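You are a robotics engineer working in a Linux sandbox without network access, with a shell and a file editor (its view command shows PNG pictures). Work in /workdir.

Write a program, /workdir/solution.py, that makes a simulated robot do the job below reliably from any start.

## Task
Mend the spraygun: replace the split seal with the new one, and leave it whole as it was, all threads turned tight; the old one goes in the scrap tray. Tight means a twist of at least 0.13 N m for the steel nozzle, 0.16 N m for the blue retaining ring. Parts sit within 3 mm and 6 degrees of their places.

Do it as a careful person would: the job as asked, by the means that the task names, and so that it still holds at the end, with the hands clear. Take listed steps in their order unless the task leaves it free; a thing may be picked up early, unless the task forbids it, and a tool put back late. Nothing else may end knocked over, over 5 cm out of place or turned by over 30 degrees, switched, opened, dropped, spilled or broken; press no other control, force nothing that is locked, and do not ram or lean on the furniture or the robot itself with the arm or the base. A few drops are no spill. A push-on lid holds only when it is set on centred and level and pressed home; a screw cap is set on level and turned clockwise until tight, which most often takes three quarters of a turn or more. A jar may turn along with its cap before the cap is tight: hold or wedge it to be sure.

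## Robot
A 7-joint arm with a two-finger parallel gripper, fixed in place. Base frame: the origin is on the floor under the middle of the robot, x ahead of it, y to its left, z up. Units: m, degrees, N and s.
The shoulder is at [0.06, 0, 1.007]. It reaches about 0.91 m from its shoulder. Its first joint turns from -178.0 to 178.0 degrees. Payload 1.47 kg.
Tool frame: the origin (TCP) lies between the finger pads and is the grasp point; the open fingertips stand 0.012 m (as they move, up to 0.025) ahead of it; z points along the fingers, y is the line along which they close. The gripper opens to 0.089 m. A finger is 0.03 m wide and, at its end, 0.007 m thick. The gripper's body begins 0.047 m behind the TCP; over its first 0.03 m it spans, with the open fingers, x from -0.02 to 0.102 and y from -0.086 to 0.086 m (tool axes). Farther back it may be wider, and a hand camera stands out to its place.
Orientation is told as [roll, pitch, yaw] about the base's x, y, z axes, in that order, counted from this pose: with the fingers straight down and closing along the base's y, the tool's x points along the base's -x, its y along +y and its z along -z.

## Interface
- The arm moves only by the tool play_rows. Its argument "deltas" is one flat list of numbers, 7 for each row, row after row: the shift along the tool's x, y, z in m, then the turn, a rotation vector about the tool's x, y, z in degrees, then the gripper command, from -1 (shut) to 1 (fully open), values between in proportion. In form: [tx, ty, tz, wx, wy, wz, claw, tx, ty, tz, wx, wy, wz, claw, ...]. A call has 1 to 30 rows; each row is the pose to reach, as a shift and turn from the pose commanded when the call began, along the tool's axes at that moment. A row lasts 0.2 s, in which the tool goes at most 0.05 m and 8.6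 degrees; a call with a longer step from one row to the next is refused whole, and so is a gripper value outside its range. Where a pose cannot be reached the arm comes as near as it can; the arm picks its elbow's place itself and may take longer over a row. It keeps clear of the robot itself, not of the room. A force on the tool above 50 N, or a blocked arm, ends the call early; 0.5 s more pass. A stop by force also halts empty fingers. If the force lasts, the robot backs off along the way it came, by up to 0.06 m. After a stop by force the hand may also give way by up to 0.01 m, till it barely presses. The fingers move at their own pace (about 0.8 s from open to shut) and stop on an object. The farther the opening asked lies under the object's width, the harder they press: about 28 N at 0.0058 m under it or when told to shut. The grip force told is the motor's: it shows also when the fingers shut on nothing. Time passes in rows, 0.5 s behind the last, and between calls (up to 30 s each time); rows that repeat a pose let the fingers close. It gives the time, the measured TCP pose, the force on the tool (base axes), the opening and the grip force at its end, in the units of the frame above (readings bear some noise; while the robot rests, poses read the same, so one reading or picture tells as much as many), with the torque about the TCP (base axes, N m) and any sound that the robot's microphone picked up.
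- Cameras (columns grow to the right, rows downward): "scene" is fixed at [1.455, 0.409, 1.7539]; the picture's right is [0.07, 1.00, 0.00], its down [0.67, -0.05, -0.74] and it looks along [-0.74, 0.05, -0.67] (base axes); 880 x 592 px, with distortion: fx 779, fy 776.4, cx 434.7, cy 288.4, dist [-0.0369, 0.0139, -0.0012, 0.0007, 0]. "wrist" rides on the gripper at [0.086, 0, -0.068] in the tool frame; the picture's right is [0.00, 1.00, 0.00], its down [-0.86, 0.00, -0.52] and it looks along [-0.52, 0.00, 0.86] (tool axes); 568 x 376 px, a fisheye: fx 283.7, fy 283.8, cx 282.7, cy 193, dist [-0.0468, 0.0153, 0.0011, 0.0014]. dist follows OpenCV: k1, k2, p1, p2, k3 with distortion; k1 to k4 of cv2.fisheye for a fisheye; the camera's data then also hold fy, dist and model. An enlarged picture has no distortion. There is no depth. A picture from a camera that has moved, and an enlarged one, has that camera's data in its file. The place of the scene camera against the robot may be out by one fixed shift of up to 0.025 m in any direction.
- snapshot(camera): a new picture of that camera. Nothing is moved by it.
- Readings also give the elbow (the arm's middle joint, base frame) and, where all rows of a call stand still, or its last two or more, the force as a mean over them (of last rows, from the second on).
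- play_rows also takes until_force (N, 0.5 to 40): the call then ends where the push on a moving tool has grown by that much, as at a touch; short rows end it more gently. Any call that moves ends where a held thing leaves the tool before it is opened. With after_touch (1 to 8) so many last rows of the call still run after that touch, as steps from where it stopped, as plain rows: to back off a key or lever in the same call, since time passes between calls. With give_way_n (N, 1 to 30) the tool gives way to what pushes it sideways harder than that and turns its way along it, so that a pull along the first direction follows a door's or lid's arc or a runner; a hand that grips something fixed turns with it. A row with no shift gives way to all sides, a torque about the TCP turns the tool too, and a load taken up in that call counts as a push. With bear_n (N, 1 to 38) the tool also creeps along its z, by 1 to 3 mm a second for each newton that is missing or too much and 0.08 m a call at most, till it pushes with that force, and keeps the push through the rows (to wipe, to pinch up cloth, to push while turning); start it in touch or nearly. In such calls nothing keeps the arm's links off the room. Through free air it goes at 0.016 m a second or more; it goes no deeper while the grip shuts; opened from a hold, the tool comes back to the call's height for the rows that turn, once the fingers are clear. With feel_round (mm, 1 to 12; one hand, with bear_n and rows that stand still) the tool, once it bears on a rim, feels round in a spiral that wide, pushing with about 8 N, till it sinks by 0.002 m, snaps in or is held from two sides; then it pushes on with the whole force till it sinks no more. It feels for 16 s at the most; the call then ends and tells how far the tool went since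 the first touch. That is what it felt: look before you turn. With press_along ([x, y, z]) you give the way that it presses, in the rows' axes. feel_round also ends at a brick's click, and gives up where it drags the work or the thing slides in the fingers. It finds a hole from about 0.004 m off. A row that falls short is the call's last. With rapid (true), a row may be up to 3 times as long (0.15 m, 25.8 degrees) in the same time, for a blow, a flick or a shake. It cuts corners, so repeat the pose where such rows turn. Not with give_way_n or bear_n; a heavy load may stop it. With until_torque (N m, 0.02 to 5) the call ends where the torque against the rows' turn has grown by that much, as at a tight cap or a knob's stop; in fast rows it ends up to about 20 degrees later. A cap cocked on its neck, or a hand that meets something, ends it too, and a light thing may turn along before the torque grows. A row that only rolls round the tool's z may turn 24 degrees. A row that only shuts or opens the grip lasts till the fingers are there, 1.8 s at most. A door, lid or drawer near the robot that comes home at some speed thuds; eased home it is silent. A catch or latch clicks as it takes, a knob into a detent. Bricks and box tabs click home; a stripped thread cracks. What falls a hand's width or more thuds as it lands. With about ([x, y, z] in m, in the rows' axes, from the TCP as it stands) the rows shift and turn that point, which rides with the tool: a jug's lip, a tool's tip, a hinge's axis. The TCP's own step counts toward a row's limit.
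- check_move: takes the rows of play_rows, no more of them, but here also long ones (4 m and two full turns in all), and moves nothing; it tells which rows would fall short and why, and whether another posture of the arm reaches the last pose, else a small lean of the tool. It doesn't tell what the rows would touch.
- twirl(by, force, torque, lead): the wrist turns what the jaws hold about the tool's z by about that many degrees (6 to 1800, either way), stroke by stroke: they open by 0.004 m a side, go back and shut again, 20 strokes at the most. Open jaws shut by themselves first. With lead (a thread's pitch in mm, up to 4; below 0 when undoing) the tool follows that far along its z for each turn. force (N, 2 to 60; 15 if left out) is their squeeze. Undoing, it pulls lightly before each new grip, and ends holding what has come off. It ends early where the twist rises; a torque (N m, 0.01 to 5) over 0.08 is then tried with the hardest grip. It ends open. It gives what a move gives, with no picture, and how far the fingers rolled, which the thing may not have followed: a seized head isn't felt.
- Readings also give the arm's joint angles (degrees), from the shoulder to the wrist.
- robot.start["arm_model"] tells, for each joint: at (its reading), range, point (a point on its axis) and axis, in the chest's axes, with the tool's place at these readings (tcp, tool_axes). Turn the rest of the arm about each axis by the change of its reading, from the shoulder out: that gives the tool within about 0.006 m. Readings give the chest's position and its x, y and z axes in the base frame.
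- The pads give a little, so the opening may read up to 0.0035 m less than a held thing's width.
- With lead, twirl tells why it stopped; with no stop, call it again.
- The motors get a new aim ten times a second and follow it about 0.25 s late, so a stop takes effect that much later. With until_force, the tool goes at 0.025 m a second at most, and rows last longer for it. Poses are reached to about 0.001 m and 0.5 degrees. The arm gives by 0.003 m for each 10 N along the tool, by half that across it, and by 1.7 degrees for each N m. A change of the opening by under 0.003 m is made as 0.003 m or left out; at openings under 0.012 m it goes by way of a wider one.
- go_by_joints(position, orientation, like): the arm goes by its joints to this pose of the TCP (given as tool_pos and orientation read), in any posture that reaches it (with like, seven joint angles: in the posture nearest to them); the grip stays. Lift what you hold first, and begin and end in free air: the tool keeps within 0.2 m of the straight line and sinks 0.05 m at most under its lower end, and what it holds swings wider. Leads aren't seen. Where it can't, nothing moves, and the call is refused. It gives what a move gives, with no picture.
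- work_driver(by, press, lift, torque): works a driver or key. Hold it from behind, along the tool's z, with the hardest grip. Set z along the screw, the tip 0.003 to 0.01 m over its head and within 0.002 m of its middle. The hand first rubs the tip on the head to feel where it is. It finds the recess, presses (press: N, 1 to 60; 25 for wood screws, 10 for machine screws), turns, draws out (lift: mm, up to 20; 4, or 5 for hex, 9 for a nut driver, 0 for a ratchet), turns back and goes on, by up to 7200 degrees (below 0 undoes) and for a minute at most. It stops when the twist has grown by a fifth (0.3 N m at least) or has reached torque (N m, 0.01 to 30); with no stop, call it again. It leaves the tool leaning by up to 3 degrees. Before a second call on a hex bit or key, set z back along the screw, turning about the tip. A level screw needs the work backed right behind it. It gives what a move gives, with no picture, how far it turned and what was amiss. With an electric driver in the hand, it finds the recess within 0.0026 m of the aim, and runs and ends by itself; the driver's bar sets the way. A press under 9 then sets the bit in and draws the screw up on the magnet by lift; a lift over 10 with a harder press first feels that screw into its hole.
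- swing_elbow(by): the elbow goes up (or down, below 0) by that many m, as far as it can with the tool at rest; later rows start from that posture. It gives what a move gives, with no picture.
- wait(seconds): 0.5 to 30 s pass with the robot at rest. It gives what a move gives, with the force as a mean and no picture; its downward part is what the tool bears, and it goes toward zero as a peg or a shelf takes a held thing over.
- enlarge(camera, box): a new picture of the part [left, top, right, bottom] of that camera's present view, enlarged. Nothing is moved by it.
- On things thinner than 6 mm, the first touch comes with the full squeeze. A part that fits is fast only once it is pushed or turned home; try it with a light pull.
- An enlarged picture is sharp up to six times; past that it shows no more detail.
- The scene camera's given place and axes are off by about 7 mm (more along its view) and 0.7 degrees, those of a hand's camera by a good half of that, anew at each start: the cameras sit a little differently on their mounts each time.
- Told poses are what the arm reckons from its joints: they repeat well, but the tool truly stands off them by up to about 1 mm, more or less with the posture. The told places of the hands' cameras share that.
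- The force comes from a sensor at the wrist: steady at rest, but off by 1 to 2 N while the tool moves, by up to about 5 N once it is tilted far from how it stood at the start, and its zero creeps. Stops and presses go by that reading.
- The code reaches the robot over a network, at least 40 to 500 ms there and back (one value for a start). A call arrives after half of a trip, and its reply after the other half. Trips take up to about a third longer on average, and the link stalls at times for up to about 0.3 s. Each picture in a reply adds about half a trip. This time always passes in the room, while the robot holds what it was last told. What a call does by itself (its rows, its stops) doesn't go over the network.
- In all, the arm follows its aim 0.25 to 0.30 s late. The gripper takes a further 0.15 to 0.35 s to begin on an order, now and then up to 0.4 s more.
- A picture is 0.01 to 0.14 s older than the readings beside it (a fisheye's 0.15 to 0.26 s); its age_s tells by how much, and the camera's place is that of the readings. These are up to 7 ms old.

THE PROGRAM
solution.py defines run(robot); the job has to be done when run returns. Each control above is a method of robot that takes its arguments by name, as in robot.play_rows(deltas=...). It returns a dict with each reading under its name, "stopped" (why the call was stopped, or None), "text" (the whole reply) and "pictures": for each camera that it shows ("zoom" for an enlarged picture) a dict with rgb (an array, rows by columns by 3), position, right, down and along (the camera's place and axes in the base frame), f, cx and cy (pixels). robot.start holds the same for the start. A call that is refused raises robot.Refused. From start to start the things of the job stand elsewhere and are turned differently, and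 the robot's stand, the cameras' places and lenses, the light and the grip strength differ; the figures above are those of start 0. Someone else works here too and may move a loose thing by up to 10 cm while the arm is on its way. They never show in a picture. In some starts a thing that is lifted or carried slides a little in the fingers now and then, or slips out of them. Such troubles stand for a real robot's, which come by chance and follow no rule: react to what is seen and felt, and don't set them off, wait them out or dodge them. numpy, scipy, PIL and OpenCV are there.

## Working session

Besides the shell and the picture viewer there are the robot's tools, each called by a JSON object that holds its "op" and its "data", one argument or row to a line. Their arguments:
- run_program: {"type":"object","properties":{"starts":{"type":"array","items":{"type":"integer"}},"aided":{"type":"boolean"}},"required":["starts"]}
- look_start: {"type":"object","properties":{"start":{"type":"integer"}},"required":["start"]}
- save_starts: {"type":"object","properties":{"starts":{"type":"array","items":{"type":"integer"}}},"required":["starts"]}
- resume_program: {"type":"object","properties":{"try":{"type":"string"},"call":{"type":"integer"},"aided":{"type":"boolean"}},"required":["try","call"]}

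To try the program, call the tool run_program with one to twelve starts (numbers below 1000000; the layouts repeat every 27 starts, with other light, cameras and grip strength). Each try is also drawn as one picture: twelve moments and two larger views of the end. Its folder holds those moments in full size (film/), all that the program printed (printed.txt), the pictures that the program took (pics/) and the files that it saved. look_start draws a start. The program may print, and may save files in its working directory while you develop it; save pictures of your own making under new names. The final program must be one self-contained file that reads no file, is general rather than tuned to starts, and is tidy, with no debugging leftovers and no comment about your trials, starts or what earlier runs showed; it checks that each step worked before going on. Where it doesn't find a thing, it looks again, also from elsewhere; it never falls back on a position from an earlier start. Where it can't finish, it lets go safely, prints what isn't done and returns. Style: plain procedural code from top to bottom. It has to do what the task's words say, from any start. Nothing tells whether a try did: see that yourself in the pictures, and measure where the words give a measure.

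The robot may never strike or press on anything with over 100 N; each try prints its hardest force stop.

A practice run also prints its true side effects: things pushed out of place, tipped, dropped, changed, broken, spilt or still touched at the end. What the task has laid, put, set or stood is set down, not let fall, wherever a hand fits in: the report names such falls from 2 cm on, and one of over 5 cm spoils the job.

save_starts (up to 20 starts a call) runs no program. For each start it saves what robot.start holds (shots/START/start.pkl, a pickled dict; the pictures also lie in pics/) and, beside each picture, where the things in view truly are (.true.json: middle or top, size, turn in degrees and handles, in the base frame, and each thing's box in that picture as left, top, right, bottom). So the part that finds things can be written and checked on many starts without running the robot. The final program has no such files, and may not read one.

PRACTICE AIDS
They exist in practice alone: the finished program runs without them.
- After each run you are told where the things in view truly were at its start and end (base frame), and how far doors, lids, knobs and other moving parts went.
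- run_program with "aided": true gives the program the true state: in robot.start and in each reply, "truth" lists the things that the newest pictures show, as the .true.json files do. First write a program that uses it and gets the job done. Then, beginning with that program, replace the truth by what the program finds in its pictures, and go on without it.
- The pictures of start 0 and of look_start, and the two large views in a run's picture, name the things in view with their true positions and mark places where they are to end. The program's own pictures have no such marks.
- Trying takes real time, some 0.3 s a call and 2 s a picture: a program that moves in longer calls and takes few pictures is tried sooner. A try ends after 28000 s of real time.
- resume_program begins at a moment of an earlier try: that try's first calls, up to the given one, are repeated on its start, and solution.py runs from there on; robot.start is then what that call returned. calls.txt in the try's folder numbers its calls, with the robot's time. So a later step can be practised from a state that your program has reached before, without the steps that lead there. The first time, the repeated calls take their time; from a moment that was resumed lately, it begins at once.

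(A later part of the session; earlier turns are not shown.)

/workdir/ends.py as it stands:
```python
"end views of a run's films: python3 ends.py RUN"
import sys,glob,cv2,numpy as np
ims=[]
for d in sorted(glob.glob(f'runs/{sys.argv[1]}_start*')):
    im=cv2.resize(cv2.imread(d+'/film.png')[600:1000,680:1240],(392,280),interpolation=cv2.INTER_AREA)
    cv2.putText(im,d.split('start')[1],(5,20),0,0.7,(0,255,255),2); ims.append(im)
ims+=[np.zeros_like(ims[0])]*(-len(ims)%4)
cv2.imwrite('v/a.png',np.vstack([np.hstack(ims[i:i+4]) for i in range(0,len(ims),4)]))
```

{"op": "run_program", "data": {
  "starts": [156,157,158]
}}

```text
start 156: the program ran to its end; ended at 942 s after 446 calls; force stops 0; side effects: none; picture: runs/029_start156/film.png
truly, at the start (base frame, m): new seal middle [0.152, 0.553, 0.744], turned 114.0 degrees; brass air cap middle [0.297, 0.523, 0.911], turned -45.0 degrees; blue retaining ring middle [0.297, 0.523, 0.883], turned -45.0 degrees; scrap tray top [0.195, 0.417, 0.744], turned -57.0 degrees
truly, at the end (base frame, m): brass air cap middle [0.297, 0.523, 0.911], turned -45.0 degrees; steel nozzle middle [0.297, 0.523, 0.905], turned -35.0 degrees; blue retaining ring middle [0.297, 0.523, 0.883], turned -27.0 degrees; split seal middle [0.193, 0.419, 0.748], turned -74.0 degrees; scrap tray top [0.195, 0.417, 0.744], turned -57.0 degrees; scrap tray middle [0.195, 0.417, 0.751], turned -57.0 degrees
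The air cap has slipped out of the fingers.
The nozzle is tight at 0.21 N m.
The retaining ring is tight at 0.26 N m.
The spraygun has its new seal and is whole and tight again; the old seal is in the scrap tray.

start 157: the program ran to its end; ended at 841 s after 377 calls; force stops 0; side effects: none; picture: runs/029_start157/film.png
truly, at the start (base frame, m): new seal middle [0.191, 0.554, 0.744], turned 91.0 degrees; brass air cap middle [0.297, 0.594, 0.911], turned -45.0 degrees; steel nozzle middle [0.297, 0.594, 0.905], turned -45.0 degrees; blue retaining ring middle [0.297, 0.594, 0.883], turned -45.0 degrees; scrap tray top [0.288, 0.45, 0.744], turned -76.0 degrees; leaflet middle [0.592, 0.243, 0.873], turned -43.0 degrees; scrap tray middle [0.288, 0.45, 0.751], turned -76.0 degrees
truly, at the end (base frame, m): brass air cap middle [0.297, 0.594, 0.911], turned -45.0 degrees; steel nozzle middle [0.297, 0.594, 0.905], turned -36.0 degrees; blue retaining ring middle [0.297, 0.594, 0.883], turned -166.0 degrees; split seal middle [0.287, 0.451, 0.748], turned -130.0 degrees; scrap tray top [0.288, 0.45, 0.744], turned -76.0 degrees; scrap tray middle [0.288, 0.45, 0.751], turned -76.0 degrees
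The nozzle is tight at 0.20 N m.
The retaining ring is tight at 0.27 N m.
The spraygun has its new seal and is whole and tight again; the old seal is in the scrap tray.

start 158: the program ran to its end; ended at 1026 s after 458 calls; force stops 0; side effects: none; picture: runs/029_start158/film.png
truly, at the start (base frame, m): new seal middle [0.207, 0.524, 0.744], turned -4.0 degrees; brass air cap middle [0.332, 0.488, 0.911], turned -45.0 degrees; blue retaining ring middle [0.332, 0.488, 0.883], turned -45.0 degrees; scrap tray top [0.313, 0.303, 0.744], turned -70.0 degrees; scrap tray middle [0.313, 0.303, 0.751], turned -70.0 degrees
truly, at the end (base frame, m): brass air cap middle [0.333, 0.488, 0.911], turned -44.0 degrees; steel nozzle middle [0.332, 0.488, 0.905], turned -136.0 degrees; blue retaining ring middle [0.332, 0.488, 0.883], turned 53.0 degrees; split seal middle [0.313, 0.304, 0.748], turned -30.0 degrees; scrap tray top [0.313, 0.303, 0.744], turned -70.0 degrees; scrap tray middle [0.313, 0.303, 0.751], turned -70.0 degrees
The nozzle is tight at 0.21 N m.
The retaining ring is tight at 0.25 N m.
The spraygun has its new seal and is whole and tight again; the old seal is in the scrap tray.
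```

```bash
cd /workdir && python3 ends.py 029 && cat runs/028_start151/printed.txt; echo ---; cat runs/029_start156/printed.txt; echo ---; cat runs/029_start158/printed.txt; echo; ls runs/028_start151/pics | tail -8; ls runs/028_start151/film; for d in runs/027_* runs/028_* runs/029_*; do cmp -s $d/solution.py solution.py || echo DIFF $d; echo "$d: $(grep -i -c slipped $d/printed.txt) | $(grep -v -i -E 'is tight at|has its new seal' $d/printed.txt | tr '\n' ' ')"; done
```

```text
The nozzle is tight at 0.20 N m.
The retaining ring is tight at 0.26 N m.
The spraygun has its new seal and is whole and tight again; the old seal is in the scrap tray.
---
The air cap has slipped out of the fingers.
The nozzle is tight at 0.21 N m.
The retaining ring is tight at 0.26 N m.
The spraygun has its new seal and is whole and tight again; the old seal is in the scrap tray.
---
The nozzle is tight at 0.21 N m.
The retaining ring is tight at 0.25 N m.
The spraygun has its new seal and is whole and tight again; the old seal is in the scrap tray.

412_zoom.json
412_zoom.png
415_zoom.json
415_zoom.png
419_wrist.json
419_wrist.png
420_zoom.json
420_zoom.png
00_0s.png
01_19s.png
02_46s.png
03_67s.png
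04_84s.png
05_203s.png
06_242s.png
07_393s.png
08_465s.png
09_551s.png
10_744s.png
11_920s.png
runs/027_start132: 0 | 
runs/027_start133: 2 | The nozzle has slipped out of the fingers. The retaining ring has slipped out of the fingers. 
runs/027_start134: 0 | 
runs/027_start135: 0 | 
runs/027_start136: 0 | 
runs/027_start137: 2 | The baffle has slipped out of the fingers. The air cap has slipped out of the fingers. 
runs/027_start138: 0 | 
runs/027_start139: 0 | 
runs/027_start140: 0 | 
runs/027_start141: 0 | 
runs/027_start142: 1 | The retaining ring has slipped out of the fingers. 
runs/027_start143: 0 | 
runs/028_start144: 1 | The baffle has slipped out of the fingers. 
runs/028_start145: 0 | 
runs/028_start146: 0 | 
runs/028_start147: 0 | 
runs/028_start148: 0 | 
runs/028_start149: 0 | 
runs/028_start150: 0 | 
runs/028_start151: 0 | 
runs/028_start152: 0 | 
runs/028_start153: 0 | 
runs/028_start154: 0 | 
runs/028_start155: 0 | 
runs/029_start156: 1 | The air cap has slipped out of the fingers. 
runs/029_start157: 0 | 
runs/029_start158: 0 | 
```

View /workdir/v/a.png

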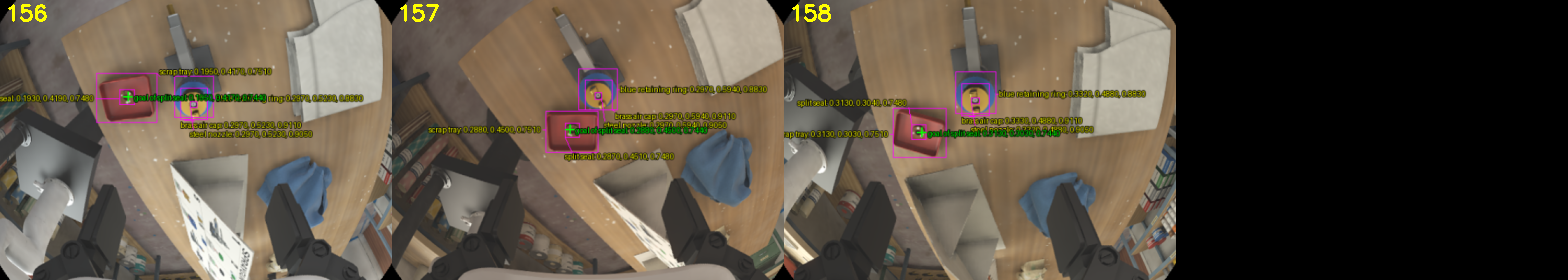

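View /workdir/runs/028_start151/film.png

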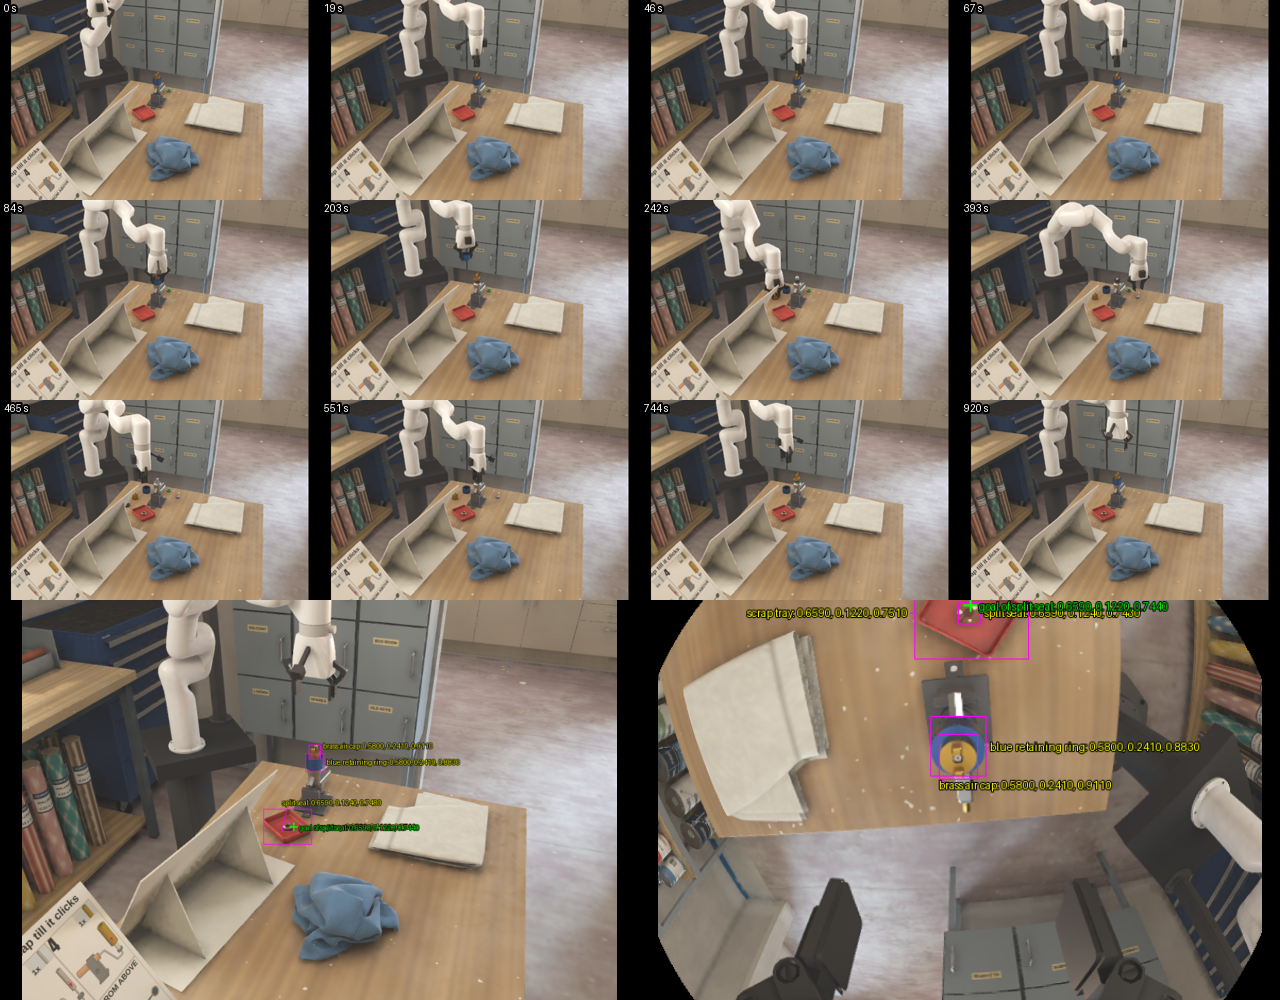

